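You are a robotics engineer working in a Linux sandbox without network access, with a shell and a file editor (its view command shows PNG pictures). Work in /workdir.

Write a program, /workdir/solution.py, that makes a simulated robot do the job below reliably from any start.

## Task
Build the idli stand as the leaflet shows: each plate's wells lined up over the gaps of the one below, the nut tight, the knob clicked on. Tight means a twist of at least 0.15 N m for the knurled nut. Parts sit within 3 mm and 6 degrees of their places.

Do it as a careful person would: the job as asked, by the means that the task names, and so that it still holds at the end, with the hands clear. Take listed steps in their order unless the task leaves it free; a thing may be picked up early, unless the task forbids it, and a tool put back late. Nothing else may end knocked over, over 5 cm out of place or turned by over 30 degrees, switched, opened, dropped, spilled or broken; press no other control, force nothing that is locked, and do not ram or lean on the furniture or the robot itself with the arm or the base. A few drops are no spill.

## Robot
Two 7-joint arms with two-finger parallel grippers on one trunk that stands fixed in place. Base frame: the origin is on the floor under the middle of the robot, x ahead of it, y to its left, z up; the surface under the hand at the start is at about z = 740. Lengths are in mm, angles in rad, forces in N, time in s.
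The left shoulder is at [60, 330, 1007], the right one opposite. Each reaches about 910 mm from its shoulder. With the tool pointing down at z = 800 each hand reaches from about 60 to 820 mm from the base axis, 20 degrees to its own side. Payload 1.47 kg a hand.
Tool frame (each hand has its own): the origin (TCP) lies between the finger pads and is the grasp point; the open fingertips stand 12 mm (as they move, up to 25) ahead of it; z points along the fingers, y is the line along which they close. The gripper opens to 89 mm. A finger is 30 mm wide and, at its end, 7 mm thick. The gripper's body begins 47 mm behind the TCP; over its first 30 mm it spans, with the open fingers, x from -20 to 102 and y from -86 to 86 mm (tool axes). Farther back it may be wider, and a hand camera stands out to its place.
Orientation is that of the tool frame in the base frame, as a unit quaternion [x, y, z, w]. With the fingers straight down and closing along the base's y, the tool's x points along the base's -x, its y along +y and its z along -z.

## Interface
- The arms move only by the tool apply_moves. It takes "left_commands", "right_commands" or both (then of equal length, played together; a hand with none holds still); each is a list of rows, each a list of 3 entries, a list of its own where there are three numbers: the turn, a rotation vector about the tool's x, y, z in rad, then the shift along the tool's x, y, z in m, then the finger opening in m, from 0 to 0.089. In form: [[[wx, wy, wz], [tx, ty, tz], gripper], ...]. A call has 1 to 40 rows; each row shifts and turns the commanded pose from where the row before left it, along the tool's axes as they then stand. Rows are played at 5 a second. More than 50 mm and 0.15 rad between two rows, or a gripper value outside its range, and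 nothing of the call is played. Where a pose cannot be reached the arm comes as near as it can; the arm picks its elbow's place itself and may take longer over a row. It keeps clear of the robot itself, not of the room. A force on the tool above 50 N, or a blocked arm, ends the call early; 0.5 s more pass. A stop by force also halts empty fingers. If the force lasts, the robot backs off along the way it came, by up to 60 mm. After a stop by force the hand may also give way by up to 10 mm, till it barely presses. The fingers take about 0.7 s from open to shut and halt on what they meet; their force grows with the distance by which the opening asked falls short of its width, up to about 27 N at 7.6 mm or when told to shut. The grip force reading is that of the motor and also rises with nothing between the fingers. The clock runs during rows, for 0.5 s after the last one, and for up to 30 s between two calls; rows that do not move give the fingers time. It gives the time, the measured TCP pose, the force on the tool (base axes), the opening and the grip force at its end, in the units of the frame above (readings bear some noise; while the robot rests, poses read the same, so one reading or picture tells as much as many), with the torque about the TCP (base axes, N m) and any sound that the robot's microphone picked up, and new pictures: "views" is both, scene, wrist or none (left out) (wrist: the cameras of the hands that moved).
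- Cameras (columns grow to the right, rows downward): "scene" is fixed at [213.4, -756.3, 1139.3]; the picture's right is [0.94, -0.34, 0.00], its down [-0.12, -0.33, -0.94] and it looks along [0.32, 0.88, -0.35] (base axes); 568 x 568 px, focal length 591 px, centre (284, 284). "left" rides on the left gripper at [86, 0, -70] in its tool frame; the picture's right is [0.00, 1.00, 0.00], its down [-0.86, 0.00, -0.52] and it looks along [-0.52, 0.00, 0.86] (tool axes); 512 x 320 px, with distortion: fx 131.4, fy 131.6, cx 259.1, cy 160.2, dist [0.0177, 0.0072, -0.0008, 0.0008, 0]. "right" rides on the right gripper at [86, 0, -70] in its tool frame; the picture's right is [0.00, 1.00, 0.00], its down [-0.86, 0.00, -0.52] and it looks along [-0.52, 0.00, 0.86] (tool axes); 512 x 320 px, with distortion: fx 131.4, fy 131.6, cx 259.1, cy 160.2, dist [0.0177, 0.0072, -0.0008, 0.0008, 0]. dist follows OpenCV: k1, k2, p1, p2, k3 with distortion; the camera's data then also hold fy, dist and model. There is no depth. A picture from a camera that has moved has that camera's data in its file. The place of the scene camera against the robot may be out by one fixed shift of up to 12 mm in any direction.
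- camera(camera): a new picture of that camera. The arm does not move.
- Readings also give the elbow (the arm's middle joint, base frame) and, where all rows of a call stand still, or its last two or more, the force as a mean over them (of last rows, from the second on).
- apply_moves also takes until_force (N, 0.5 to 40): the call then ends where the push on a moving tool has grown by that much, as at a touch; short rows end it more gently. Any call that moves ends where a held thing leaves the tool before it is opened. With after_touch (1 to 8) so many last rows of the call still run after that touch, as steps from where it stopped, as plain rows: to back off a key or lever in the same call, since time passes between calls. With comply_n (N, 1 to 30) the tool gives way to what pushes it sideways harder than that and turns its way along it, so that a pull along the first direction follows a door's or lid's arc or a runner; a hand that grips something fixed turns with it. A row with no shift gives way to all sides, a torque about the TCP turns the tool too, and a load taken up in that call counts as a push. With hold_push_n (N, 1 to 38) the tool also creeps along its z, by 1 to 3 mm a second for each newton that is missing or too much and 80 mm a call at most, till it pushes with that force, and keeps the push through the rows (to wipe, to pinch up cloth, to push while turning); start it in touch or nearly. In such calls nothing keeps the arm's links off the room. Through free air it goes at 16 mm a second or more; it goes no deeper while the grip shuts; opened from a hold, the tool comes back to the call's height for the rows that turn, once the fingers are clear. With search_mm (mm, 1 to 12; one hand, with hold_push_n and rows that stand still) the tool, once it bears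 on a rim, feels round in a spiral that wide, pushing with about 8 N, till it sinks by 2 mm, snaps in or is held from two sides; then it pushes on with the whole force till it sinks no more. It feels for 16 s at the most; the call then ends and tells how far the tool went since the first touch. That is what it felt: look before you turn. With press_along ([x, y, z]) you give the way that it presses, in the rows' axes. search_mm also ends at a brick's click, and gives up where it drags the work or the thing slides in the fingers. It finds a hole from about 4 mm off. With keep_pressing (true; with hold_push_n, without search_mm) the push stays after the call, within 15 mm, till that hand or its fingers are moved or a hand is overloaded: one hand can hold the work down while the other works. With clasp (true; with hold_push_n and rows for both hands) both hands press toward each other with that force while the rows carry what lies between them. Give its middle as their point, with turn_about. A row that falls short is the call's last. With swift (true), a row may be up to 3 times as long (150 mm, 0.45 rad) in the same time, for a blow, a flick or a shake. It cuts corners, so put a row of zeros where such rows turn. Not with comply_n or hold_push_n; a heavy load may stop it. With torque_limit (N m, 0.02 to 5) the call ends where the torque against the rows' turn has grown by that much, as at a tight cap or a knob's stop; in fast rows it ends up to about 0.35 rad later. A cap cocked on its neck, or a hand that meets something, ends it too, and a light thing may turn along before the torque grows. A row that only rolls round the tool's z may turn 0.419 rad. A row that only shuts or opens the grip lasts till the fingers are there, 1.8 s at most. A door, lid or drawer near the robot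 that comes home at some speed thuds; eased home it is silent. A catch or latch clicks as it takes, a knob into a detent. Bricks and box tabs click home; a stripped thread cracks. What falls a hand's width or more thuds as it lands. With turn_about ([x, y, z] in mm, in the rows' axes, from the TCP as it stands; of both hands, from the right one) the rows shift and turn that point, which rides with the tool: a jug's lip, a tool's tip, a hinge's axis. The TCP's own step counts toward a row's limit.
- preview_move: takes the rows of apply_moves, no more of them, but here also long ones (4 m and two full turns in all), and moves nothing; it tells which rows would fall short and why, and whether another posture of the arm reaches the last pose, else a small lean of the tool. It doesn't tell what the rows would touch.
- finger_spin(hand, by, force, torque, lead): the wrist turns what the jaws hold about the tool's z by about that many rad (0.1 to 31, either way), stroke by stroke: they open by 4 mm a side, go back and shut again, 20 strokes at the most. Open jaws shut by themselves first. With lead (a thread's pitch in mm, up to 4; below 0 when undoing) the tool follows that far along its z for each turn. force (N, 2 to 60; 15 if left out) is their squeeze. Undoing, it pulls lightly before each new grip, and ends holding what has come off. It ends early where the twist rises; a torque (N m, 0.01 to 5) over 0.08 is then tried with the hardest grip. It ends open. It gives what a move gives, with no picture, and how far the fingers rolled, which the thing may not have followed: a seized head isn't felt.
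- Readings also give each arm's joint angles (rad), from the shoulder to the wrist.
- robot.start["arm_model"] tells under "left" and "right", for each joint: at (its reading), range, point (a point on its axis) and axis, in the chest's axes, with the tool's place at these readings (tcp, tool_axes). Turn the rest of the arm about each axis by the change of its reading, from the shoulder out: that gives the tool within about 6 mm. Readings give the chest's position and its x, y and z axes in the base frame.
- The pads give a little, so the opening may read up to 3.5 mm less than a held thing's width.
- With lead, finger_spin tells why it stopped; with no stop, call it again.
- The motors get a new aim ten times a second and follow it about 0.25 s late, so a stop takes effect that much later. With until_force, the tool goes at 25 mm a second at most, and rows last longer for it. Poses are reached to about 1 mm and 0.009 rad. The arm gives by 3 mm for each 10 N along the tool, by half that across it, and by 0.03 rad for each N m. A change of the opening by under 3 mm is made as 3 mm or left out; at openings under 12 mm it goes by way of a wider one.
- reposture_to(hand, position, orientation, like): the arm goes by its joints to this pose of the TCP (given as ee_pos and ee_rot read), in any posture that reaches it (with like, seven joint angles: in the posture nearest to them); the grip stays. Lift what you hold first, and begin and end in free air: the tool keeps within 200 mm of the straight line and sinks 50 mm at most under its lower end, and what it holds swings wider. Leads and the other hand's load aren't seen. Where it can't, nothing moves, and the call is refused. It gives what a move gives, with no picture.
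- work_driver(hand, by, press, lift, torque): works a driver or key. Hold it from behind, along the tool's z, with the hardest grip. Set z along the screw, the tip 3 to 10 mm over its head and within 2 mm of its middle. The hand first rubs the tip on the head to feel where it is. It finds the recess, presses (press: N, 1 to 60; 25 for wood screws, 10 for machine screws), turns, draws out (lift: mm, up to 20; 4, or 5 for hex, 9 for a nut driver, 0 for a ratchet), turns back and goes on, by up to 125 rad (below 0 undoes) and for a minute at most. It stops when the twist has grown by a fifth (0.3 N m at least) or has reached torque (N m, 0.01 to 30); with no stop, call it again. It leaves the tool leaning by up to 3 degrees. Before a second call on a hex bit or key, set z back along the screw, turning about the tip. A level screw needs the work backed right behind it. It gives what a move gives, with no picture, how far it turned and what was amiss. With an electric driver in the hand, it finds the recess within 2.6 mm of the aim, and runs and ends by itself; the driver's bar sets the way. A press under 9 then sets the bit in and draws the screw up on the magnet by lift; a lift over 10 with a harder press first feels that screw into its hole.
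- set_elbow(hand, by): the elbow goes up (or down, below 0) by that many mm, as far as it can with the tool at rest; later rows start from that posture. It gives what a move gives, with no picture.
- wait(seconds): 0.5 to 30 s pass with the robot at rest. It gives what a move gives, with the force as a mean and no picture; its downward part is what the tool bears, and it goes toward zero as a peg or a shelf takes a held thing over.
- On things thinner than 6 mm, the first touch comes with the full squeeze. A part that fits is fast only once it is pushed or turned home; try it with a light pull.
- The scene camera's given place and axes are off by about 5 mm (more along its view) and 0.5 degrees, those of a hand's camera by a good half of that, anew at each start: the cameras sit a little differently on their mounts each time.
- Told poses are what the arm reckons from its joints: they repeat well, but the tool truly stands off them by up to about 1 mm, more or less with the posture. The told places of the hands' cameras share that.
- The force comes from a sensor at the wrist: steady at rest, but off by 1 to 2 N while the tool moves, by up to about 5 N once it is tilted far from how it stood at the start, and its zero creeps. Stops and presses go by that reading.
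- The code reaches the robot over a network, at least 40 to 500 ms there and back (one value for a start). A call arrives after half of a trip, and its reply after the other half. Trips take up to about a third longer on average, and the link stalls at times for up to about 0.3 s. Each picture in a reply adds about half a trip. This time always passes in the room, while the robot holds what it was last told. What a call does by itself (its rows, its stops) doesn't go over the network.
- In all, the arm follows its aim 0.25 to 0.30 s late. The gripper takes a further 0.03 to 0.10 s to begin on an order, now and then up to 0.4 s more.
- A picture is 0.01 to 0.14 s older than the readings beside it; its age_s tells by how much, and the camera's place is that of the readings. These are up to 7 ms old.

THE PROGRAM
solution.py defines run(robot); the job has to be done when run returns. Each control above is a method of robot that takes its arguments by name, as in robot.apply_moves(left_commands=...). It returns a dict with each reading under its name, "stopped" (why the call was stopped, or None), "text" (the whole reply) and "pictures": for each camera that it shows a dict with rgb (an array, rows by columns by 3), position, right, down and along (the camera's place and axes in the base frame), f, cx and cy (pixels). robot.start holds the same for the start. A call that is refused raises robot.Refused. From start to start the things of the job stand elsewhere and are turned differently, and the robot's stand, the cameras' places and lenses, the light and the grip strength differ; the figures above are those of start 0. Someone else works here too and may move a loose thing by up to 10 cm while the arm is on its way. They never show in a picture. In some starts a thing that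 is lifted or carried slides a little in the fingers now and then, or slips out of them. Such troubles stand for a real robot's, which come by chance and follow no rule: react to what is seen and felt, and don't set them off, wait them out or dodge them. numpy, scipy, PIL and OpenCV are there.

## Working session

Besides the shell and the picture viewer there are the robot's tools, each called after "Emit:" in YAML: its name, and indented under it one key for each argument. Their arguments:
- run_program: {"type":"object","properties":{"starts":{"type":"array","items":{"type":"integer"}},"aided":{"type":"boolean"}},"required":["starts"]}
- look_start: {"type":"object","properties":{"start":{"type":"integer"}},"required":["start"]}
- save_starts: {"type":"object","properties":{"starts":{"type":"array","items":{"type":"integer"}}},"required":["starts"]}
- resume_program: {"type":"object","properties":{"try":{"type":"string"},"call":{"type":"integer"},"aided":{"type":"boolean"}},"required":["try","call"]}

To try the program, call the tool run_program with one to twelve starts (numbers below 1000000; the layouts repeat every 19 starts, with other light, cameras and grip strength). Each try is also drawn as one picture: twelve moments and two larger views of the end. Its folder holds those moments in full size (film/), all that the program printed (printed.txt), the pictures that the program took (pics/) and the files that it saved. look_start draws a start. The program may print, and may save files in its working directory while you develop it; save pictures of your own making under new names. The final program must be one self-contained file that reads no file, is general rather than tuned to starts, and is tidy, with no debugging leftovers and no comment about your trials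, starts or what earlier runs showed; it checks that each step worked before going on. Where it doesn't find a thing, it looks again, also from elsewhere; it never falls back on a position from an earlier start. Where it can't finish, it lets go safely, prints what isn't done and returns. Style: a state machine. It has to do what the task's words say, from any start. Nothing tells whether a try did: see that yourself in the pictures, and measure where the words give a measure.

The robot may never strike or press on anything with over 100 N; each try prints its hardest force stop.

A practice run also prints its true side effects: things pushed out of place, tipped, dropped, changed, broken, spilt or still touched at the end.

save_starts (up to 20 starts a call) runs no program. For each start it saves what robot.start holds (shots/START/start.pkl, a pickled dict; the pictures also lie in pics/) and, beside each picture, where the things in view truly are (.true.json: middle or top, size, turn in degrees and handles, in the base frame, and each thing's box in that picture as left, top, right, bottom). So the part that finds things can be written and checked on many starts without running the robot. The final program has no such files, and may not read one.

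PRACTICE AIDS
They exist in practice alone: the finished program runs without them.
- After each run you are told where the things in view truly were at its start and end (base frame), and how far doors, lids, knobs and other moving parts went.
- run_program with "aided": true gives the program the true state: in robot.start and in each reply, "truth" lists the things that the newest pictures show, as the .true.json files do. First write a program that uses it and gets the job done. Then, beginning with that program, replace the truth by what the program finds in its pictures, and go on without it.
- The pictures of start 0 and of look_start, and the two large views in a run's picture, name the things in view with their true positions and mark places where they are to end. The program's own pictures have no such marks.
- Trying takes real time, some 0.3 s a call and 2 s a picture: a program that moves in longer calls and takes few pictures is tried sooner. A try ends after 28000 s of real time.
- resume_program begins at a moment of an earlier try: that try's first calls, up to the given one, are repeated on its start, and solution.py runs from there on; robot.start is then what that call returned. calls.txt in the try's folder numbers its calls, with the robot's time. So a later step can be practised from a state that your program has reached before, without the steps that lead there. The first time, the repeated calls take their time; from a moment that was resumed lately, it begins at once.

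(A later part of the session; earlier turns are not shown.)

```bash
cd /workdir/dev; sed -n 1,380p m4_plan.py
```

```text
# ------------------------------------------------------------------------------------- world

SURE = 0.42                 # the least share of an outline that a picture must show
MOST_SLIDE = 38.0           # how far the stand may be drawn from its place


class World:
    """What is known of the table."""

    def __init__(self):
        self.parts = []             # the loose ones
        self.stack = []             # the kinds that are on the rod
        self.spots = []             # flat places that discs have left
        self.stand = None           # its frame at z = 0, turned as the top plate is
        self.home = None            # where it stood at first
        self.lower_yaw = None       # of the plate under the top one
        self.leaflet = self.ground = None
        self.front_x = np.inf       # nothing lay nearer to the table's front edge
        self.nut_tight = False

    @property
    def seat_z(self):
        return BOSS_Z + sum(kind.length for kind in self.stack)

    @property
    def top_disc(self):
        """The radius and the height of the stand's topmost disc."""
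        heights = [BOSS_Z + sum(kind.length for kind in self.stack[:i]) + top.rim_z
                   for i, top in enumerate(self.stack) if top.hang]
        return (PLATE.radius, heights[-1]) if heights else (FOOT_RADIUS, TABLE_Z + 4)

    def rest_z(self, kind):
        """Where the next part comes to rest on the rod."""
        return {NUT: THREAD_START_Z, KNOB: KNOB_REST_Z}.get(kind, self.seat_z)

    def stand_shape(self):
        """The rod and what lies on it from the top disc up, with the origin at seat_z."""
        shape, z = Shape(), 0.0
        for kind in reversed(self.stack):
            z -= kind.length
            loose = kind is KNOB or kind is NUT and not self.nut_tight
            shape += kind.shape.raised(self.rest_z(kind) - self.seat_z if loose else z)
            if kind.hang:
                break
        if KNOB not in self.stack:
            shape += Shape(((ROD_RADIUS, 0.0, ROD_TOP - 2 - self.seat_z),))
        return shape if self.stack else shape + FOOT.raised(-BOSS_Z)

    @property
    def wells_height(self):
        """The top plate's height above seat_z, or None where no plate shows."""
        if self.stack and HOOD not in self.stack:
            return -PLATE.length - SPACER.length * (self.stack[-1] is SPACER)
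        return None

    @property
    def askew(self):
        """How far the top plate is turned out of line with the one below, as far as that shows."""
        if self.lower_yaw is None or self.wells_height is None:
            return 0.0
        return wrap(yaw_of(self.stand) - self.lower_yaw - WELL_PITCH / 2, WELL_PITCH)

    def measure_lower(self, view):
        """Corrects the yaw of the plate under the top one, if a close picture clearly shows it turned."""
        middle = shift(*self.stand[:2, 3], self.seat_z + self.wells_height)
        yaws = self.lower_yaw + np.arange(0, WELL_PITCH, DEG)
        shown = [support(plate_below, middle @ turn("z", yaw), [view])[0] for yaw in yaws]
        shown = ndimage.gaussian_filter1d(shown, 1.0, mode="wrap")
        if shown.max() > max(SURE, shown[0] + 0.1):
            self.lower_yaw = yaws[shown.argmax()]

    def measure_stand(self, guess, views, spread):
        """The stand's frame near a guess, and the share of its outline that the pictures show."""
        shape, pose, wells = self.stand_shape(), guess @ shift(0, 0, self.seat_z), self.wells_height
        pose, shown = fit(shape, pose, views, [spread, spread, 1.5, 0, 0, 0.03 * (wells is not None)])
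        if wells is not None:
            pose, shown = fit(shape, best_yaw(pose, views, wells), views, [1.5, 1.5, 1, 0, 0, 0.04])
        return placed(pose, pose[:3, 3] * [1, 1, 0]), shown.mean()

    def measure_part(self, part, views):
        """A loose part's pose from close pictures, and the share of its outline that each of them shows."""
        if part.kind.hang:
            return measure_big(part, views)
        if part.lowest > BOARD_Z + 12:
            return measure_small(part, views, (part.lowest - 7, part.lowest + 2), True)
        floors = self.ground.at(self.ground.floor, part.middle + ring(part.kind.radius + 10, 0, 8))
        gap = self.floor_gap(part, part.middle)
        pose, shown = measure_small(part, views, (floors.min(), floors.max()), np.ptp(floors) > 0 or gap < 10)
        sunk, ray = np.clip(floors.min() - 1.3 - Part(part.kind, pose).lowest, 0, 3), views[-1].eye - pose[:3, 3]
        return moved(pose, sunk * ray / max(ray[2], np.hypot(*ray[:2]))), shown

    def measure_neighbours(self, part, views):
        """Corrects the places of the small parts that stand round a part, from close pictures of it."""
        for other in self.parts:
            near = other is not part and np.linalg.norm(other.middle - part.middle) < 80
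            if near and not (other.kind.hang or other.measured):
                pose, shown = fit(other.kind.shape, other.pose, views, [4, 4, 1, 0, 0, 0])
                if shown.mean() > 0.55:
                    other.pose = pose

    def find_stand(self, views):
        """The stand's frame in pictures from above, or None."""
        radius, z = self.top_disc
        places = [place for place in Ground(views, z).discs(radius) if self.clearance(place[None], 40, []) > 0]
        if self.stand is not None:
            places.insert(0, self.stand[:3, 3] + z * UP)
        rod = Shape(((ROD_RADIUS, self.seat_z, ROD_TOP - 2),)).raised(-ROD_TOP)
        best = 0.3, None
        for place in places[:9]:
            close = near_views(views, place)
            stand, shown = self.measure_stand(shift(*place[:2], 0), close, 3)
            if HOOD not in self.stack:
                shown = min(shown, 0.15 + support(rod, stand @ shift(0, 0, ROD_TOP), close).mean())
            best = max(best, (shown, stand), key=lambda found: found[0])
        return best[1]

    def fallen_discs(self, views):
        """Measurements of discs that lie by the stand or lean on it."""
        rims = leaning_rims(views, self.stand[:3, 3], lambda points: self.clearance(points[..., None, :], 0, []) > 0)
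        return [found for found in (measure_disc([rim], views) for rim in rims) if self.distance_of(found[-1]) > 50]

    def on_top(self, kind, views):
        """The small part of a kind that lies on the stack's top disc, in a list."""
        floor = self.top_disc[1] - 2
        if kind is SPACER:
            ground = Ground(views, floor + 8)
            parts = [Part(kind, shift(*place[:2], floor)) for place in ground.spots(ground.brass, 0.06)]
        else:
            close = near_views(views, self.stand[:3, 3] + floor * UP, 5)
            guesses = [turn("z", way) @ shift(far, 0, floor + 8 - far / 8) @ turn("y", 10 * DEG)
                       for far, step in ((32, 45), (56, 24)) for way in np.arange(0, 360, step) * DEG]
            pose, shown = best_fit(fit(kind.shape, self.stand @ guess, close, [6, 6, 3, 0.08, 0.08, 0])
                                   for guess in guesses)
            parts = [Part(kind, pose)] if shown.mean() > 0.4 else []
        return [part for part in parts if 16 < self.distance_of(part) < PLATE.radius + 3][:1]

    def peeping(self, views):
        """The spacers, not found otherwise, of which a sliver shows from under the stack's rims."""
        ground, stand = Ground(views, TABLE_Z + 11), self.stand[:3, 3]
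        at_rims = np.abs(np.linalg.norm((ground.points - stand)[..., :2], axis=-1) - PLATE.radius) < 11
        parts = [Part(SPACER, shift(*stand + (PLATE.radius - 3) * heading(bearing(place - stand)) + TABLE_Z * UP))
                 for place in ground.blobs(ground.mean(ground.brass, 0, 4) * at_rims, 0.08, 25)]
        return [part for part in parts
                if all(np.linalg.norm((part.middle - other.middle)[:2]) > 30 for other in self.parts)]

    def update(self, views):
        """Takes in pictures from above."""
        leaflet, wanted, fallen, perched = find_leaflet(views), STEPS[len(self.stack):], [], []
        self.leaflet = self.leaflet if leaflet is None else leaflet
        self.stand = self.find_stand(views)
        self.home = self.stand if self.home is None else self.home
        if self.stand is not None and self.ground and wanted:
            if wanted[0].hang:
                fallen = self.fallen_discs(views)
            else:
                perched = self.on_top(wanted[0], views)
                perched += [part for part in self.parts if self.distance_of(part) < 8 and part.doubt < 0.5]
        if self.leaflet is not None:
            sheet = [(up * np.tan(LEAFLET_LEAN) - 6, along * (LEAFLET_WIDTH + 20), up)
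                     for up in np.linspace(-3, LEAFLET_HEIGHT, 8) for along in np.linspace(-0.5, 0.5, 8)]
            for view in views:
                view.hide(apply(self.leaflet, sheet))
        if self.stand is not None:
            solids = [(FOOT_RADIUS + 4, TABLE_Z, TABLE_Z + 6), (16, TABLE_Z, ROD_TOP)]
            solids += [(PLATE.radius + 3, BOSS_Z - 4, self.top_disc[1] + 12 * len(perched))] if self.stack else []
            for view, (radius, *ends) in product(views, solids):
                view.hide(apply(self.stand, np.vstack([ring(radius, z, 24) for z in np.linspace(*ends, 6)])))
        self.ground = Ground(views, BOARD_Z + 8)
        before, self.parts = self.parts, perched + find_parts(self.ground, views, wanted, fallen)
        found = sum(part.kind is SPACER for part in self.parts)
        if self.stand is not None and self.stack and found < wanted.count(SPACER):
            self.parts += self.peeping(views)
        for part in self.parts:
            for old in before:
                if old.kind is part.kind and np.linalg.norm((old.middle - part.middle)[:2]) < 15:
                    part.blocked, part.top, part.doubt = old.blocked, old.top, max(part.doubt, old.doubt)
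        if not before:
            self.front_x = min((part.middle[0] for part in self.parts if part.kind.hang), default=MAP_X[0])

    def distance_of(self, part):
        """How far a part lies from the rod."""
        return np.linalg.norm((part.middle - self.stand[:3, 3])[:2])

    def is_stray(self, part):
        """Whether a part lies on the stack or close by it."""
        return self.distance_of(part) < PLATE.radius + part.kind.radius + 12

    def outward(self, part):
        return unit((part.middle - self.stand[:3, 3]) * [1, 1, 0])

    def way_out(self, part):
        """The level shift that takes a part out from under the stack's discs."""
        radius, z = self.top_disc
        edge = apply(part.pose, ring(part.kind.radius, part.kind.rim_z, 24)) - self.stand[:3, 3]
        nearest = np.hypot(edge[:, 0], edge[:, 1])[edge[:, 2] < z - 3].min(initial=np.inf)
        return self.outward(part) * max(radius + 6 - nearest, 0)

    def way_aside(self):
        """The shift of the stand that best frees a small part of the next kind from beside it, or None."""
        if len(self.stack) == len(STEPS) or STEPS[len(self.stack)].hang:
            return None
        stand, ways = self.stand[:3, 3], []
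        for part, offset in product(self.parts, np.vstack([ring(far, 0, 24) for far in (24, 34)])):
            if part.kind is STEPS[len(self.stack)] and 50 < self.distance_of(part) < 150 and part.lowest < BOSS_Z - 8:
                foot = stand + offset + ring(FOOT_RADIUS + 4, TABLE_Z, 24)
                if (np.linalg.norm(stand + offset - self.home[:3, 3]) < MOST_SLIDE
                        and self.ground.at(self.ground.floor, foot).max() == TABLE_Z
                        and self.clearance(foot, PLATE.radius - FOOT_RADIUS, self.pillars(but=part)) > 0):
                    ways.append((np.linalg.norm((part.middle - stand - offset)[:2]) - self.distance_of(part), offset))
        gain, offset = max(ways, key=lambda way: way[0], default=(0, None))
        return offset if gain > 8 else None

    def stand_pillars(self):
        if self.stand is None:
            return [(550, 100, 300, ROD_TOP + 20)]
        x, y = self.stand[:2, 3]
        disc_z = self.seat_z - sum(kind.length for kind in self.stack[-1:]) + 1
        rod = (x, y, KNOB.radius, ROD_TOP + 20) if KNOB in self.stack else (x, y, ROD_RADIUS + 1, ROD_TOP)
        if self.stack and self.stack[-1].hang:
            return [(x, y, PLATE.radius + 1, self.top_disc[1]), (x, y, 36, disc_z), (x, y, 10, self.seat_z), rod]
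        return [(x, y, PLATE.radius + 1, disc_z - 9), (x, y, 12, self.seat_z), rod]

    def pillars(self, but=None):
        return [pillar for part in self.parts if part is not but for pillar in part.pillars()]

    def floor_gap(self, part, points):
        """The room that a part would have round it on the table below each of some points."""
        below = (points * [1, 1, 0] + TABLE_Z * UP)[..., None, :]
        return self.clearance(below, part.kind.radius, self.pillars(but=part) + self.stand_pillars())

    def clearance(self, points, radii, pillars):
        """The least gap between balls and the leaflet or the pillars, for each set of balls."""
        gap = np.full(points.shape[:-1], 100.0)
        for x, y, radius, top in pillars:
            gap = np.minimum(gap, np.maximum(np.hypot(points[..., 0] - x, points[..., 1] - y) - radius,
                                             points[..., 2] - top))
        if self.leaflet is not None:
            back, along, up = np.moveaxis(apply(np.linalg.inv(self.leaflet), points), -1, 0)
            gap = np.minimum(gap, np.maximum.reduce([
                up * np.sin(LEAFLET_LEAN) - back * np.cos(LEAFLET_LEAN),
                np.abs(along) - LEAFLET_WIDTH / 2 - 10, up - LEAFLET_HEIGHT]) - 4)
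        return (gap - radii).min(-1, initial=100)


# ---------------------------------------------------------------------------------- planning

TRAVEL_Z = 1030.0
LEAN = 37 * DEG             # of the fingers, so that the rod passes the palm
PLAY = 14.0                 # how much wider than a part the fingers open
RIM_WIDTH = 6.0             # what they allow for the rim of a disc
HOVER = 32.0                # how high it passes over the rod
BACK_OFF = shift(0, 0, -60)  # from a part that the fingers have let go
FACINGS = np.arange(24) * 15 * DEG
TOO_COSTLY = 3.0


def crowding(gap, wanted):
    """0 with the wanted gap to spare, 1 at a touch."""
    return np.clip(1 - gap / wanted, 0, 3) ** 2


def fingers(kind, lean, depth, lift):
    """The tool in a part's frame, with the far corner of the fingertips so deep beyond its axis."""
    tip_rise = 2 * FINGER_HALF_WIDTH * abs(np.sin(lean))
    rise = np.clip(depth * np.tan(lean), -tip_rise, tip_rise)
    return (shift(depth, 0, kind.grip_z + 0.75 + lift + rise) @ hand_pose(0, lean)
            @ shift(FINGER_HALF_WIDTH, 0, -finger_reach(kind.width)))


def grasps(part, for_rod, cramped):
    """Ways to take a part from above: its frame, the tool in that frame, and a cost."""
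    kind = part.kind
    styles = [(37, 23, 0, 0.0)]
    if not kind.hang and tilt_of(part.pose) > 30 * DEG:
        styles += [(lean, depth, 2.5, 0.2 + abs(lean - 37) / 80 + 0.2 * (depth < 5))
                   for lean in (30, 37, 45, 53) + (() if for_rod else (70, 90))
                   for depth in (kind.radius - 2, 15, 4)[:3 if cramped else 2]]
    elif not for_rod:
        styles += [(0, 15, 0, 0.1), (-37, 1, 0, 0.0), (-50, 1, 0, 0.1), (-58, 1, 0, 0.3)]
        if cramped:
            styles += [(lean, depth, lift, 0.04 * lift + 0.2 * (depth < 10)) for lean, depth, lift in
                       product((0, 15, 26), (5, 15), (0,) if kind.hang else (0, 3, 5.5))]
    elif not kind.hang:
        styles += [(37, 23, 2, 0.1)]
    poses = [part.pose, part.flipped] if part.lying and kind is not KNOB else [] if part.overturned else [part.pose]
    for pose in (pose for pose in poses if pose[:3, 2] @ part.top > -0.5):
        downhill = bearing(-pose[2, :3])
        for facing, (lean, depth, lift, cost) in product(FACINGS[:1] if part.lying else FACINGS, styles):
            tool = fingers(kind, lean * DEG, depth, lift)
            if kind is PLATE:
                yield pose, turn("z", facing) @ tool, cost
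            else:
                yield pose @ turn("z", downhill + facing), tool, cost


def at_rim(kind, slope, depth, play):
    """The tool in the frame of a disc's rim, sloping down to it, the lower finger so deep under it."""
    opening = RIM_WIDTH + PLAY
    return (shift(-kind.radius, 0, -1) @ turn("y", np.pi / 2 + slope) @ turn("z", np.pi / 2)
            @ shift(0, opening / 2 - play, depth - finger_reach(opening)))


def pinches(part):
    """Ways to take a disc by its rim, a plate between its wells: its frame, the tool in that frame, and a cost."""
    styles = ((15, 14, 5, 0.0), (35, 14, 2.5, 0.1), (35, 9, 1, 0.25), (35, 5, 0, 0.45))
    for facing, (slope, depth, play, cost), roll in product(FACINGS, styles, (0, np.pi)):
        off = abs(wrap(facing, WELL_PITCH)) * (part.kind is PLATE)
        if off < 35 * DEG:
            tool = part.rim @ turn("z", facing) @ at_rim(part.kind, slope * DEG, depth, play) @ turn("z", roll)
            yield part.pose, np.linalg.inv(part.pose) @ tool, cost + 0.3 * (off > 20 * DEG)


def sideways(tool):
    return unit(tool[:3, 1] * [1, 1, 0])


def way_in(ready, skew, shoulder):
    """The way down to a part: a pose at travelling height, and three from which it is looked at.

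    skew sets the first two looks aside; where the camera is over the fingers, they also stand back."""
    back = -100 * ready[:3, 2] * [1, 1, 0] * (ready[2, 0] > 0.1)
    first, second = (moved(ready, (skew + across) * sideways(ready) + back + 72 * UP) for across in (40, -40))
    out = (first[:3, 3] - shoulder) * [1, 1, 0]
    entry = shoulder * [1, 1, 0] + TRAVEL_Z * UP + out * np.clip(600 / np.linalg.norm(out), 0.75, 1)
    return [placed(ready, entry), first, second, moved(ready, 22 * UP)]


def between(keys, counts):
    """So many even steps from each pose or point to the next."""
    return np.concatenate([blend(a, b, count) if np.ndim(a) == 2 else np.linspace(a, b, count + 1)[1:]
                           for a, b, count in zip(keys, keys[1:], counts)])


@dataclass
class Goal:
    """Where a part is to be put, on the rod or with its lowest point on a flat spot, and how it is held for that."""
    kind: Kind
    position: np.ndarray
    yaws: np.ndarray
    on_rod: bool

    lift = 55.0             # how high the part is carried; no higher, so that a fall is short
    exact = True            # whether it is known how the part lies in the fingers

    @property
    def width(self):
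        return self.kind.width

    def grasps(self, part, cramped):
        return grasps(part, self.on_rod, cramped)

    def frame(self, part, planned):
        """The frame in which a part is taken, for one that was planned before it was measured."""
        return part.frame_like(planned)

    def ready(self, grasp, hold):
        """The pose from which the fingers go straight to the grasp."""
        return moved(grasp, 8 * ((grasp @ hold)[:3, 2] if self.kind.hang else UP))

    def settled(self, hold):
        """A hold after the fingers have shut and squared the part between them."""
        return placed(swing(hold[:3, 2], unit(hold[:3, 2] * [1, 0, 1])) @ hold, hold[:3, 3] * [1, 0, 1])

    def tools(self, frame, hold):
        """The poses in which the tool may end with a part that was taken in this frame."""
        rest = frame if Part(self.kind, frame).lying and not self.on_rod else levelled(frame)
        height = 0.0 if self.on_rod else rest[2, 3] - Part(self.kind, rest).lowest
        return [placed(turn("z", yaw - yaw_of(rest)) @ rest, self.position + height * UP) @ np.linalg.inv(hold)
                for yaw in self.yaws]

    def way_down(self, tool):
        """The poses that lead down to the tool's last one."""
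        heights = ROD_TOP - self.position[2] + np.array([HOVER, 0]) if self.on_rod else (self.lift, self.lift - 35)
        return [moved(tool, height * UP) for height in (*heights, 0)]


class SideGoal(Goal):
    """A flat spot on which a small part is laid on its side, so that it can be taken from its other end."""
```

```bash
cd /workdir/dev; sed -n 381,730p m4_plan.py
```

```text
    def grasps(self, part, cramped):
        kind, pose = part.kind, part.pose if part.pose[2, 2] < 0 else part.flipped
        for facing, lean, height in product(FACINGS, (37, 45, 53), (4, 8.5)):
            tool = fingers(kind, lean * DEG, kind.radius - 2, height - kind.grip_z)
            yield pose @ turn("z", facing), about_middle(kind, turn("x", np.pi)) @ tool, height / 20

    def tools(self, frame, hold):
        return super().tools(turn("y", np.pi / 2), hold)


class LooseGoal(Goal):
    """A flat spot for a small part on its side that is taken from any side, and left to turn in the fingers."""
    exact = False

    @property
    def width(self):
        return np.hypot(self.kind.width, self.kind.length)

    def grasps(self, part, cramped):
        return grasps(Part(self.kind, self.frame(part, np.eye(4))), False, True)

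    def frame(self, part, planned):
        return placed(planned, np.append(part.middle[:2], part.lowest))


class RimGoal(Goal):
    """A flat spot for a disc that is taken by its rim, and laid there with its hub up."""
    lift = 135.0
    exact = False
    width = RIM_WIDTH

    def grasps(self, part, cramped):
        return pinches(part)

    def ready(self, grasp, hold):
        normal = (grasp @ hold)[:3, 2]
        return moved(grasp, 22 * unit(np.cross(normal, np.cross(normal, grasp[:3, 2]))))

    def settled(self, hold):
        rim = hold @ shift(0, 0, self.kind.rim_z)
        outward = self.kind.radius * unit(np.cross(rim[:3, 2], np.cross(rim[:3, 2], UP)))
        flat = swing(rim[:3, 2], np.sign(rim[:3, 2] * [0, 1, 0]))
        return shift(*(rim[:3, 3] + outward) * [1, 0, 1]) @ flat @ shift(*-rim[:3, 3] - outward) @ hold

    def tools(self, frame, hold):
        tool = at_rim(self.kind, 35 * DEG, 5, 0) @ turn("z", np.pi * (hold[1, 2] < 0))
        return shift(*self.position + 12 * UP) @ turn("z", self.yaws) @ tool


@dataclass
class Pick:
    """A plan to take a part."""
    arm: Arm
    part: Part
    hold: np.ndarray        # the part's frame in the tool's axes
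    grasp: np.ndarray
    skew: float
    postures: tuple         # at the start and at the end of the way down
    goal: Goal
    cost: float

    @property
    def by_rim(self):
        return isinstance(self.goal, RimGoal)


@dataclass
class Carry:
    """A plan to bring a held part to a goal."""
    cost: float
    keys: list
    way_down: list


class Planner:
    """Chooses grasps, postures and paths that stay in reach and clear of things."""

    def __init__(self, world, arms):
        self.world, self.arms = world, arms
        self.columns = {arm: (*arm.model.shoulder[:2], 90, arm.model.shoulder[2] + 90) for arm in arms}

    def room(self, poses, balls, pillars):
        """The least gap between things and balls that ride on the tool, for each path."""
        points = apply(np.array(poses), balls[:, :3])
        return self.world.clearance(points, balls[:, 3], [*pillars, *self.columns.values()]).min(-1)

    def floor_cost(self, tool, balls):
        points = apply(tool, balls[:, :3])
        under = points[..., 2] - balls[:, 3] - self.world.ground.at(self.world.ground.floor, points)
        return crowding(under, np.where(balls[:, 3] < 10, 2, 10)).max()

    def efforts(self, arm, starts, paths):
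        """What it costs an arm to follow tool paths from postures, and the postures in which it ends."""
        track, miss = arm.model.follow(np.array(starts), np.array(paths))
        strain, links = arm.model.strain(track), arm.model.link_balls(track)
        pillars = self.world.stand_pillars() + [column for other, column in self.columns.items() if other is not arm]
        gap = np.minimum(self.world.clearance(links, 65, pillars), links[..., 2].min(-1) - 830)
        given = np.maximum(arm.model.strain(np.array(starts)) - 0.9, 0)
        costs = strain.max(1) - given + 0.3 * strain.mean(1) + crowding(gap.min(1), 25)
        return np.where((miss < 0.004) & (costs < 1.4), costs, np.inf), track[:, -1]

    def postures(self, arm, path):
        """The ways for an arm to follow a path: (cost, first posture, last posture)."""
        ends = arm.model.postures(path[-1], 3)
        if not ends:
            return []
        keys = [path[-1], *path[::-1]]
        back = between(keys, [int(apart(a, b)[0] / 90) + 1 for a, b in zip(keys, keys[1:])])
        return [way for way in zip(*self.efforts(arm, ends, [back] * len(ends)), ends) if way[0] < np.inf]

    def placings(self, arm, part, frame, hold, goal, known):
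        """The tool poses in which a held part can end at a goal: (pose, cost of crowding, ways down)."""
        found = []
        for tool in goal.tools(frame, hold):
            key = (arm.side, *np.rint(tool[:3, :3] * 50).flat, *np.rint(tool[:3, 3]))
            if key not in known:
                path, balls = goal.way_down(tool), gripper_balls(goal.width + PLAY / 2)
                cost = (self.floor_cost(tool, balls) + crowding(self.room(path, balls, self.world.pillars(but=part)), 8)
                        + crowding(self.room(path, balls, self.world.stand_pillars()), 2 if goal.on_rod else 15))
                known[key] = cost, self.postures(arm, [tool @ BACK_OFF] + path) if cost < 1 else []
            if known[key][1]:
                found.append((tool, *known[key]))
        return found

    def hazard(self, part, points):
        """How bad a fall from each of some points would be: high, on to other things or by the table's edge."""
        gap = self.world.floor_gap(part, points)
        brink = self.world.front_x + 70 * (not part.kind.hang) - points[..., 0]
        return (0.3 + np.clip(1 - gap / 30, 0, 2) + np.clip(brink / 30, 0, 3)) * (points[..., 2] - TABLE_Z) / 100

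    def tracks(self, part, start, goal):
        """The safest level lines for a part's middle: (risk, bend, end).  For the rod they end beside the stand."""
        stand, near = np.append(self.world.stand[:2, 3], start[2]), part.kind.radius + PLATE.radius + 12
        ends = [np.append(goal.position[:2], start[2])]
        if goal.on_rod:
            ends = stand + np.vstack([ring(near + more, 0, 16) for more in (4, 45, 90)])
        found = []
        for end in ends:
            aside, high = unit(np.cross(UP, end - start)), (ROD_TOP + HOVER - start[2]) * UP
            onward = [end + high, stand + high] if goal.on_rod else [end, end]
            lines = np.array([between([start, start, (start + end) / 2 + bend * aside, end, *onward], [1, 6, 6, 2, 6])
                              for bend in (0, 60, -60, 130, -130, 210, -210)])
            lengths = np.linalg.norm(np.diff(lines, axis=1), axis=2)
            risks = (self.hazard(part, (lines[:, 1:] + lines[:, :-1]) / 2) * lengths).sum(1) / 1500
            passing = np.linalg.norm(lines[:, :13] - stand, axis=2).min(1)
            risks[passing < min(near, np.linalg.norm(start - stand) - 2)] = np.inf
            found += [(risks[i], lines[i, 6], end) for i in np.argsort(risks)[:1 if goal.on_rod else 4]]
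        return sorted((track for track in found if track[0] < np.inf), key=lambda track: track[0])[:12]

    def carry(self, arm, q, part, tool, hold, goal, known):
        """The best way to a goal for a part that is held in this posture and pose, or None."""
        kind, pillars = part.kind, self.world.pillars(but=part) + self.world.stand_pillars()
        middle = hold @ shift(0, 0, kind.length / 2)
        rim = apply(hold, ring(kind.radius - 10, (kind.length - kind.hang) / 2, 16))
        balls = np.vstack([gripper_balls(goal.width), np.column_stack([rim, np.full(16, 18 if kind is KNOB else 12)])])
        placings = sorted(self.placings(arm, part, tool @ hold, hold, goal, known), key=lambda placing: (
            placing[1] + min(cost + 0.15 * np.abs(first - q).max() for cost, first, _ in placing[2])))[:8]
        for higher in (0, 45):
            start, plans = moved(tool @ middle, higher * UP), []
            for (risk, bend, foot), (last, cost, _) in product(self.tracks(part, start[:3, 3], goal), placings):
                way, end = goal.way_down(last), last @ middle
                frames = [start, placed(blend(start, end, 2)[0], bend), placed(end, foot),
                          placed(end, np.append(foot[:2], (way[0] @ middle)[2, 3]))]
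                keys = list(frames @ np.linalg.inv(middle))
                detour = 0.05 * apart(tool, last)[1] + apart(keys[-1], way[0])[0] / 600
                plans.append(Carry(risk + cost + detour, keys, way))
            if not plans:
                continue
            paths = np.array([between([tool, *plan.keys, *plan.way_down, plan.way_down[-1] @ BACK_OFF],
                                      [1, 5, 5, 3, 3, 1, 2, 1]) for plan in plans])
            spare = min(12, max(self.room([tool], balls, pillars), 1))
            costs = (np.array([plan.cost for plan in plans]) + self.efforts(arm, [q] * len(paths), paths)[0]
                     + 2 * crowding(self.room(paths[:, 1:17], balls, pillars), spare))
            if costs.min() < TOO_COSTLY - 1:
                return replace(plans[costs.argmin()], cost=costs.min())
        return None

    def grasp_cost(self, arm, part, goal, grasp, hold, skew):
        """What a grasp costs for coming near the table or the things round the part."""
        balls, loose = gripper_balls(goal.width + PLAY), self.world.pillars(but=part)
        cost = sum(0.7 * (np.cos(facing_of(grasp) - facing) ** 2 > 0.7) for facing in part.blocked)
        if not part.kind.hang and 0 < tilt_of(part.pose) < 30 * DEG and not self.world.is_stray(part):
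            loose.append((*(part.middle - 14 * unit(part.pose[:3, 2] * [1, 1, 0]))[:2], 7, part.lowest + 9))
        ready = goal.ready(grasp, hold)
        keys = way_in(ready, skew, arm.model.shoulder)
        path = np.concatenate([*np.linspace(keys[:-1], keys[1:], 9), [ready, grasp]])
        spare = np.clip(self.world.distance_of(part) - PLATE.radius - part.kind.radius - 15, 2, 20)
        return (cost + self.floor_cost(path[-2:], balls) + crowding(self.room(path, balls, loose), 5)
                + crowding(self.room(path, balls, self.world.stand_pillars()), spare))

    def picks(self, arm, part, goal, known):
        """The better ways for this arm to take a part, each with a guess at the cost of placing it."""
        found, bound = [], TOO_COSTLY
        for frame, tool, style in goal.grasps(part, self.world.distance_of(part) < part.kind.radius + 110):
            grasp, hold = frame @ tool, np.linalg.inv(tool)
            cost, skew = min((style + self.grasp_cost(arm, part, goal, grasp, hold, skew) + abs(skew) / 400, skew)
                             for skew in (0, 40, -40))
            if cost > bound:
                continue
            path = way_in(goal.ready(grasp, hold), skew, arm.model.shoulder) + [grasp]
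            for effort, *postures in self.postures(arm, path):
                guess = min((crowded + more + 0.15 * np.abs(first - postures[1]).max()
                             for _, crowded, ways in self.placings(arm, part, frame, hold, goal, known)
                             for more, first, _ in ways), default=np.inf)
                if cost + effort + guess < bound:
                    found.append((guess, Pick(arm, part, hold, grasp, skew, postures, goal, cost + effort)))
                    bound = min(bound, cost + effort + guess + 0.5)
        return found

    def rod_goal(self, kind):
        world = self.world
        yaws = FACINGS
        if kind is PLATE and world.stack:
            yaws = yaw_of(world.stand) + (np.arange(3) + 0.5) * WELL_PITCH
        return Goal(kind, world.stand[:3, 3] + world.rest_z(kind) * UP, yaws, True)

    def home_goal(self, part, sort):
        """The place where a part lies or lay, moved clear of the stack."""
        world = self.world
        overlap = max(part.kind.radius + PLATE.radius + 6 - world.distance_of(part), 0)
        place = part.middle + overlap * world.outward(part)
        floor = world.ground.at(world.ground.floor, place + ring(0.7 * part.kind.radius, 0, 8)).max()
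        return sort(part.kind, np.append(place[:2], floor), FACINGS, False)

    def spot_goals(self, part, sort):
        """The free spots, those nearest to the robot's middle first, and last the part's own."""
        world = self.world
        spots = sorted(world.spots, key=lambda spot: np.hypot(*spot[:2]))
        goals = [sort(part.kind, spot, FACINGS, False) for spot in spots] + [self.home_goal(part, sort)]
        things = [(x, y, radius, np.inf) for x, y, radius, _ in world.pillars(but=part) + world.stand_pillars()]
        return [goal for goal in goals
                if world.clearance(goal.position[None], max(part.kind.radius + 2, 40), things) > -6]

    def best_pick(self, parts, goal, busy):
        """The best way for either arm to take one of these parts to a goal, or None."""
        known, guesses, best = {}, [], (np.inf, None)
        for part in parts:
            risk = min((track[0] for track in self.tracks(part, part.middle + goal.lift * UP, goal)), default=1.0)
            for arm in self.arms:
                if np.linalg.norm(part.middle - arm.model.shoulder) < 950:
                    dislike = part.doubt + 0.1 * (arm is not busy) + 0.3 * tilt_of(part.pose)
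                    guesses += [(pick.cost + guess + risk + dislike, dislike, pick)
                                for guess, pick in self.picks(arm, part, goal, known)]
        for n, (guess, dislike, pick) in enumerate(sorted(guesses, key=lambda entry: entry[0])[:30]):
            if guess > best[0] or n > 5 and guess > best[0] - 0.3:
                break
            lifted = moved(pick.grasp, self.world.way_out(pick.part) + goal.lift * UP)
            carry = self.carry(pick.arm, pick.postures[1], pick.part, lifted, goal.settled(pick.hold), goal, known)
            if carry and pick.cost + carry.cost + dislike < best[0]:
                best = pick.cost + carry.cost + dislike, replace(pick, cost=pick.cost + carry.cost)
        return best[1]

    def handy_yaws(self, part, goal, busy):
        """The yaws in which a part on its side is best laid on a spot, to go from there to the rod."""
        yaws, costs, place = FACINGS[::3], [], self.world.parts.index(part)
        for yaw in yaws:
            pose = placed(turn("z", yaw) @ turn("y", np.pi / 2), goal.position + part.kind.radius * UP)
            self.world.parts[place] = part.put(pose)
            pick = self.best_pick([self.world.parts[place]], self.rod_goal(part.kind), busy)
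            costs.append(pick.cost if pick else np.inf)
        self.world.parts[place] = part
        return yaws[np.array(costs) < min(min(costs) + 0.3, TOO_COSTLY)]

    def choose(self, kind, busy):
        """How to go on with a part of this kind; one that has fallen by the stand is taken first."""
        parts = [part for part in self.world.parts if part.kind is kind]
        strays = [part for part in parts if self.world.is_stray(part) and part.doubt < 1]
        others = [part for part in parts if part not in strays]
        return self.choose_among(strays, busy) or self.choose_among(others, busy)

    def choose_among(self, parts, busy):
        """The way to take one of some parts: straight to the rod, or first to a handier spot."""
        best = self.best_pick(parts, self.rod_goal(parts[0].kind), busy) if parts else None
        if best and best.cost < 1.9:
            return best
        for exact, part in product((True, False), sorted(parts, key=lambda part: part.doubt)):
            if not exact and (best or not (part.kind.hang or part.lying)):
                continue
            if part.kind.hang:
                sort = Goal if exact else RimGoal
            else:
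                sort = SideGoal if part.overturned else Goal if exact else LooseGoal
            for goal in self.spot_goals(part, sort):
                if np.linalg.norm(goal.position - part.middle) > 30 or part.lying or part.overturned:
                    first = self.best_pick([part], goal, busy)
                    if first and (sort is SideGoal or exact and part.lying):
                        handy = self.best_pick([part], replace(goal, yaws=self.handy_yaws(part, goal, busy)), busy)
                        first = handy or (first if sort is SideGoal else None)
                    if first and (not best or first.cost + 0.5 < best.cost):
                        return first
        return best

    def easiest(self, paths, kind, busy):
        """Of some paths for an open hand to the part on top of the stack, the easiest: (arm, first posture, path)."""
        balls, options = gripper_balls(kind.width + PLAY), []
        for arm, path in product(self.arms, paths):
            cost = crowding(self.room(path, balls, self.world.pillars()), 20) + 0.1 * (arm is not busy)
            options += [(cost + effort + 0.05 * abs(q[6]), arm, q, path) for effort, q, _ in self.postures(arm, path)]
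        if not options:
            raise Trouble(f"no arm reaches the {kind.name} on the stand")
        return min(options, key=lambda option: option[0])[1:]

    def lookout(self, arm, view, direction):
        """The posture in which a camera on one side of the stand sees most of what lies round it, or None."""
        stand = self.world.stand[:3, 3]
        eye = stand + 150 * heading(direction) + 1070 * UP
        round_it = stand + np.vstack([ring(far, 780, 12) for far in (50, 130)])
        tools = [placed(hand_pose(facing, lean * DEG) @ MOUNT, eye) @ np.linalg.inv(MOUNT)
                 for facing, lean in product(FACINGS[::2], (-15, 5, 25, 40))]
        shares = [sample(view.open, view.project(apply(view.tool @ np.linalg.inv(tool), round_it))[None]).mean()
                  for tool in tools]
        options = [(0.3 * arm.model.strain(q) + 0.03 * np.abs(q - arm.joints).max() - share, q)
                   for tool, share in zip(tools, shares)
                   if share > 0.6 and self.room([tool], gripper_balls(89), []) > 30
                   for q in arm.model.postures(tool, 2)]
        return min(options, key=lambda option: option[0], default=(0, None))[1]

    def retreat(self, arm):
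        """The poses that take an empty hand out from among the things, up to travelling height."""
        start, ways = arm.aim, []
        inward = unit((arm.model.shoulder - start[:3, 3]) * [1, 1, 0])
        for back, pull, share in product((40, 0), (0, 70, 160), (0, 0.5, 1)):
            out = start @ shift(0, 0, -back)
            top = swing(out[:3, 2], unit((1 - share) * out[:3, 2] - share * UP)) @ out
            top = placed(top, np.append((out[:3, 3] + pull * inward)[:2], max(ROD_TOP + 85, out[2, 3])))
            ways.append((0.2 * (not back) + pull / 2000 + 0.05 * share, [out, moved(out, 25 * UP), top]))
        paths = np.array([between([start, *keys], [2, 1, 8]) for _, keys in ways])
        gaps = self.room(paths[:, 2:], gripper_balls(arm.opening), self.world.pillars() + self.world.stand_pillars())
        efforts = np.minimum(self.efforts(arm, [arm.joints] * len(ways), paths)[0], 2)
        return ways[np.argmin([cost for cost, _ in ways] + efforts + 2 * crowding(gaps, 12))][1]

    def routes(self, arm, q):
        """Lists of postures that lead an empty hand to one in free air, the roomiest first."""
        model, start = arm.model, arm.joints
        pillars, middle, rated = self.world.pillars() + self.world.stand_pillars(), (start + q) / 2, []
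        for via in (middle, middle - [0, 0.25, 0, 0, 0, 0, 0], middle - [0, 0.5, 0, 0.3, 0, 0, 0],
                    np.array([middle[0], -0.4, middle[2], 1.9, 0, 1.5, middle[6]])):
            line = np.vstack([np.linspace(start, via, 14), np.linspace(via, q, 14)])
            tool = model.frames(line)[1]
            gaps = np.min([self.room(tool[:, None], gripper_balls(arm.opening), pillars),
                           tool[:, 2, 3] - min(870, tool[0, 2, 3] - 10),
                           self.world.clearance(model.link_balls(line), 65, pillars)], 0)
            if gaps[1:].min() > min(gaps[0] - 1, 0):
                rated.append((min(gaps[1:].min(), 25), [q] if via is middle else [via, q]))
        return [route for _, route in sorted(rated, key=lambda pair: -pair[0])]
```

```bash
cd /workdir/dev; sed -n 1,320p m5_job.py
```

```text
# --------------------------------------------------------------------------------------- job

# Where each hand looks down from: x, y from the table's middle to its own side, turn of its facing, lean.
TABLE_MIDDLE_Y = 85.0
STATIONS = (((550, 190, 25, -15), (550, 390, 35, -20), (400, 300, 35, -25)),
            ((480, 110, 30, -20), (640, 330, 25, -15), (450, 470, 35, -25), (330, 220, 35, -25)),
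            ((600, 250, 25, -10), (560, 500, 35, -15), (330, 400, 35, -25), (420, 130, 30, -25), (500, -200, 10, 0)))

# Where the rod is felt for, along the hand's facing and across it; the camera is least sure along it.
PROBES = sorted(((along, across) for along in np.arange(-4, 5) * 1.3 for across in (-1.3, 0, 1.3)
                 if abs(along) < 3 or not across), key=lambda probe: np.hypot(probe[0], 1.6 * probe[1]))

THREAD_PITCH = 1.25
TIGHT = 0.20                # N m; the nut is turned till the wrist feels this, well over what is asked
IN_LINE = 3 * DEG           # how far a plate may be turned from its place; half of what is asked
MOST_SETBACKS = 12          # troubles and puttings-down, for one part


class State(Enum):
    SURVEY = auto()
    CHOOSE = auto()
    APPROACH = auto()
    GRASP = auto()
    PINCH = auto()
    CARRY = auto()
    THREAD = auto()
    SEAT = auto()
    REGRIP = auto()
    CLICK = auto()
    RELEASE = auto()
    SCREW = auto()
    TIGHTEN = auto()
    TAKE_BACK = auto()
    SET_DOWN = auto()
    ALIGN = auto()
    SLIDE = auto()
    RECOVER = auto()
    FINISH = auto()


class Job:
    """The state machine.  Each state is a method that does one step, checks it and names the next state."""

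    def __init__(self, robot):
        self.robot, self.world = robot, World()
        self.arms = [Arm(robot, side) for side in SIDES]
        self.planner = Planner(self.world, self.arms)
        self.state, self.arm = State.SURVEY, self.arms[0]
        self.pick = self.hold = self.free_force = self.failed = None
        self.progress = self.surveys = self.setbacks = self.misses = 0

    def run(self):
        while self.state is not State.FINISH and self.setbacks < MOST_SETBACKS:
            try:
                self.state = getattr(self, self.state.name.lower())()
            except (Trouble, self.robot.Refused, ValueError, cv2.error) as trouble:
                print(f"{self.state.name.lower()}: {trouble}")
                self.setbacks, self.failed, self.state = self.setbacks + 1, self.state, State.RECOVER
        self.finish()

    def again(self, state, most, trouble):
        """Goes back to a state for another try, unless there have been too many."""
        self.misses += 1
        if self.misses > most:
            raise Trouble(trouble)
        return state

    @property
    def kind(self):
        return self.pick.part.kind

    @property
    def held(self):
        """The pose of the part in the hand."""
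        return self.arm.pose @ self.hold

    @property
    def on_rod(self):
        """Whether the part that is or just was in the hand stands over the rod's axis."""
        return self.hold is not None and np.linalg.norm((self.held - self.world.stand)[:2, 3]) < 8

    @property
    def side_force(self):
        return (self.arm.read("wrist_force") - self.free_force) * [1, 1, 0]

    # ---- moves that several states share

    def travel(self, arm, q):
        """Takes an empty hand up from among the things and through free air to a posture."""
        if arm.aim[2, 3] < ROD_TOP + 70:
            out, *rest = self.planner.retreat(arm)
            arm.play(arm.steps([out], 12))
            arm.play(arm.steps(rest, 25) + rest[-1:])
            arm.aim = arm.pose
        for route in self.planner.routes(arm, q):
            try:
                for posture in route:
                    arm.reposture(posture)
                return
            except self.robot.Refused:
                continue
        raise Trouble(f"the {arm.side} arm finds no free way")

    def park(self, arm):
        """Takes an arm to its own side of the table, with the elbow out of the other's way."""
        if not arm.parked:
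            out = SIDES[arm.side]
            postures = arm.model.postures(shift(380, out * 480, 1050) @ hand_pose(out * 30 * DEG, 0), 2)
            self.travel(arm, max(postures, key=lambda q: out * arm.model.link_balls(q)[0, 1]))
            arm.parked = True

    def take_turn(self, arm, q):
        """Parks the other arm and brings this one to a posture."""
        for other in self.arms:
            if other is not arm:
                self.park(other)
        self.arm = arm
        self.travel(arm, q)

    def give_way(self):
        """Backs out of a grasp that something has blocked, to try another."""
        pick = self.pick
        pick.part.blocked.append(facing_of(pick.grasp))
        ready = pick.goal.ready(pick.grasp, pick.hold)
        self.arm.move(moved(ready, max(self.arm.pose[2, 3] - ready[2, 3], 0) * UP), moved(ready, 25 * UP), stride=8)
        return self.again(State.CHOOSE, 5, f"something is in the way of the {self.kind.name}")

    def lift(self):
        """Lifts the part in the shut fingers, out from the stack if it lay there; gives a view of it."""
        arm, pick, part, world = self.arm, self.pick, self.pick.part, self.world
        self.hold = pick.goal.settled(np.linalg.inv(arm.pose) @ pick.grasp @ pick.hold)
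        world.parts.remove(part)
        if part.kind.hang and tilt_of(part.pose) < 2.5 * DEG and not world.is_stray(part):
            world.spots.append(np.append(part.middle[:2], part.lowest))
        start, out = arm.aim, world.way_out(part)
        if not self.on_rod:
            arm.move(moved(start, 4 * UP), moved(start, out + 10 * UP), stride=4)
        elif not self.draw_off():
            raise Trouble(f"the {part.kind.name} is fast on the rod")
        self.misses = 0
        return arm.look(moved(start, out + pick.goal.lift * UP), stride=15)

    def draw_off(self):
        """Draws the held part up off the rod, with too little force to lift the stand; tells whether it came."""
        start, way = self.arm.aim, ROD_TOP + 8 - self.held[2, 3]
        if way > 0 and self.arm.feel(moved(start, way * UP), 2.5 + 0.3 * len(self.world.stack), 2):
            self.arm.move(start, stride=2)
            return False
        return True

    def abandon(self):
        """Lowers what the hand holds till it rests on whatever is below, and lets go."""
        if self.arm.load:
            self.arm.feel(moved(self.arm.aim, (TABLE_Z - self.arm.aim[2, 3]) * UP), 3, 3)
        self.let_go()

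    def let_go(self):
        self.hold = None
        if self.arm.gap == 0:
            self.arm.grip(min(max(self.arm.opening, self.pick.goal.width) + PLAY, 89))

    def check_hold(self, view):
        """Learns how the part lies in the fingers."""
        pose, _ = measure_held(self.kind, view.tool @ self.hold, view)
        self.hold = np.linalg.inv(view.tool) @ pose

    def tool_for(self, position, yaw=None):
        """The tool's pose that holds the part level at a position."""
        frame = levelled(self.arm.aim @ self.hold)
        if yaw is not None:
            frame = turn("z", wrap(yaw - yaw_of(frame), WELL_PITCH)) @ frame
        return placed(frame, position) @ np.linalg.inv(self.hold)

    def wanted_yaw(self):
        """For a plate, the yaw that puts its wells over the gaps of the one below."""
        return yaw_of(self.world.stand) + WELL_PITCH / 2 if self.kind is PLATE and self.world.stack else None

    def feel_down(self, z, force, stride):
        """Lowers the held part's origin toward a height; tells whether something stopped it."""
        drop = self.held[2, 3] - z
        return drop > 0 and self.arm.feel(moved(self.arm.aim, -drop * UP), force, stride)

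    def bring_over(self, goals):
        """Carries the part to the start of its way down to the first goal that it can reach; gives that way."""
        arm = self.arm
        for goal in goals:
            carry = self.planner.carry(arm, arm.joints, self.pick.part, arm.aim, self.hold, goal, {})
            if carry:
                arm.move(*carry.keys, stride=22)
                return carry.way_down
        raise Trouble(f"the {self.kind.name} cannot be brought to its place as it is held")

    def reach_top(self, paths):
        """Brings an open hand to the second pose of one of some paths to the stack's top.

        Gives the third pose, and the picture that was taken at the second."""
        world = self.world
        arm, q, path = self.planner.easiest(paths, world.stack[-1], self.arm)
        self.take_turn(arm, q)
        arm.gap = world.stack[-1].width + PLAY
        views = [arm.look(), arm.look(path[1])]
        stand, shown = world.measure_stand(world.stand, views, 3)
        if shown < SURE - 0.1:
            raise Trouble("the stand is not where it was seen")
        error, world.stand = (stand - world.stand)[:3, 3], stand
        return moved(path[2], error), views[-1]

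    def reach_handle(self, motion):
        """The same for the topmost hub or the nut, taken from the side in order to be moved."""
        world = self.world
        kind, *above = world.stack[-2:] if world.stack[-1] is SPACER else world.stack[-1:]
        frame = world.stand @ shift(0, 0, world.seat_z - kind.length - SPACER.length * len(above))
        tools = frame @ turn("z", FACINGS) @ fingers(kind, LEAN, 23, 0)
        return self.reach_top([[placed(back, np.append(back[:2, 3], ROD_TOP + 85)), back, tool, motion @ tool]
                               for tool, back in zip(tools, tools @ BACK_OFF)])

    def take_handle(self, tool):
        """Shuts the fingers on what they have been brought before."""
        arm, top = self.arm, self.world.stack[-1]
        if arm.feel(tool, 4, 2.5) and apart(arm.pose, tool)[0] > 3:
            raise Trouble(f"something is in the way of the top {top.name}")
        arm.grip(0)
        if not arm.holds(top):
            raise Trouble(f"the fingers missed the top {top.name}")

    def stand_back(self, guess):
        """Lets go of the stack's top, backs off, and checks the stack in a picture."""
        arm, world = self.arm, self.world
        arm.grip(world.stack[-1].width + PLAY)
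        self.hold, world.stand = None, guess
        stand, shown = world.measure_stand(guess, [arm.look(arm.aim @ BACK_OFF, stride=12)], 1.5)
        if shown < SURE - 0.1:
            raise Trouble("the stack does not look as it should")
        if shown > SURE:
            world.stand = placed(stand, guess[:3, 3])

    # ---- states

    def survey(self):
        """Looks over the table with both hands, from other places each time, and round the stand if that is known."""
        views, first = [], self.world.ground is None
        for arm in self.arms:
            own, out = [arm.view()] if first and arm.reply is self.robot.start else [], SIDES[arm.side]
            for x, y, facing, lean in STATIONS[self.surveys % len(STATIONS)]:
                position = np.array([x, TABLE_MIDDLE_Y + out * y, TRAVEL_Z])
                tool = hand_pose(bearing(position - arm.model.shoulder) + out * facing * DEG, lean * DEG)
                postures = arm.model.postures(placed(tool, position), 4)
                if postures:
                    self.take_turn(arm, min(postures, key=lambda q: np.abs(q - arm.joints).max()))
                    own.append(arm.look())
            for direction in (145, 100, 55) if own and self.world.stand is not None else ():
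                q = self.planner.lookout(arm, own[-1], out * direction * DEG)
                if q is not None:
                    self.take_turn(arm, q)
                    own.append(arm.look())
            if arm.mount is MOUNT:
                arm.mount = calibrate(own)
            for view in own:
                view.pose = view.tool @ arm.mount
            views += own
        self.surveys, self.failed = self.surveys + 1, None
        self.world.update(views)
        no_leaflet = self.world.leaflet is None and not self.world.stack and self.surveys < len(STATIONS)
        if self.world.stand is None or no_leaflet:
            raise Trouble("the stand or the leaflet is not to be seen")
        return State.CHOOSE

    def choose(self):
        """Settles on the next part, the arm and the grasp."""
        stack = self.world.stack
        if len(stack) + self.world.nut_tight > self.progress:
            self.progress, self.setbacks, self.surveys = len(stack) + self.world.nut_tight, 0, 0
        if NUT in stack and not self.world.nut_tight:
            return State.SCREW
        if len(stack) == len(STEPS):
            return State.FINISH
        pick = self.planner.choose(STEPS[len(stack)], self.arm)
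        leaning = pick and pick.part.kind.hang and self.world.distance_of(pick.part) < 2 * PLATE.radius
        if abs(self.world.askew) > IN_LINE and not leaning:
            return State.ALIGN
        if pick is None:
            raise Trouble(f"no {STEPS[len(stack)].name} is in sight and in reach")
        self.pick = pick
        return State.APPROACH

    def approach(self):
        """Comes down over the part and measures it in three pictures."""
        pick = self.pick
        arm, part, goal = pick.arm, pick.part, pick.goal
        planned = self.planner.grasp_cost(arm, part, goal, pick.grasp, pick.hold, pick.skew)
        self.take_turn(arm, pick.postures[0])
        arm.gap = goal.width + PLAY
        entry, first, second, _ = way_in(goal.ready(pick.grasp, pick.hold), pick.skew, arm.model.shoulder)
        views = [arm.look(entry, first), arm.look(second)]
        self.world.measure_neighbours(part, views)
        for last in (False, True):
            pose, shown = self.world.measure_part(part, views)
            if shown.mean() < SURE or shown[-1] < min(SURE, shown[0] - 0.15):
                part.doubt += 0.3
                raise Trouble(f"the {part.kind.name} is not where it was seen")
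            part.pose, part.measured = pose, True
            grasp = goal.frame(part, pick.grasp @ pick.hold) @ np.linalg.inv(pick.hold)
            distance, angle = apart(grasp, pick.grasp)
            if (distance > 20 or angle > 12 * DEG
                    or self.planner.grasp_cost(arm, part, goal, grasp, pick.hold, pick.skew) > planned + 0.7):
                return self.again(State.CHOOSE, 5, f"the {part.kind.name} lies awkwardly")
            pick.grasp = grasp
            if not last:
                views.append(arm.look(way_in(goal.ready(grasp, pick.hold), pick.skew, arm.model.shoulder)[-1]))
        return State.PINCH if pick.by_rim else State.GRASP

    def grasp(self):
        """Feels its way down, shuts the fingers and lifts the part."""
        arm, pick = self.arm, self.pick
        if arm.feel(pick.goal.ready(pick.grasp, pick.hold), 4, 3.5) or arm.feel(pick.grasp, 3, 1.5):
            if apart(arm.pose, pick.grasp)[0] > 3.3:
                return self.give_way()
            arm.move(moved(arm.aim, UP))
```

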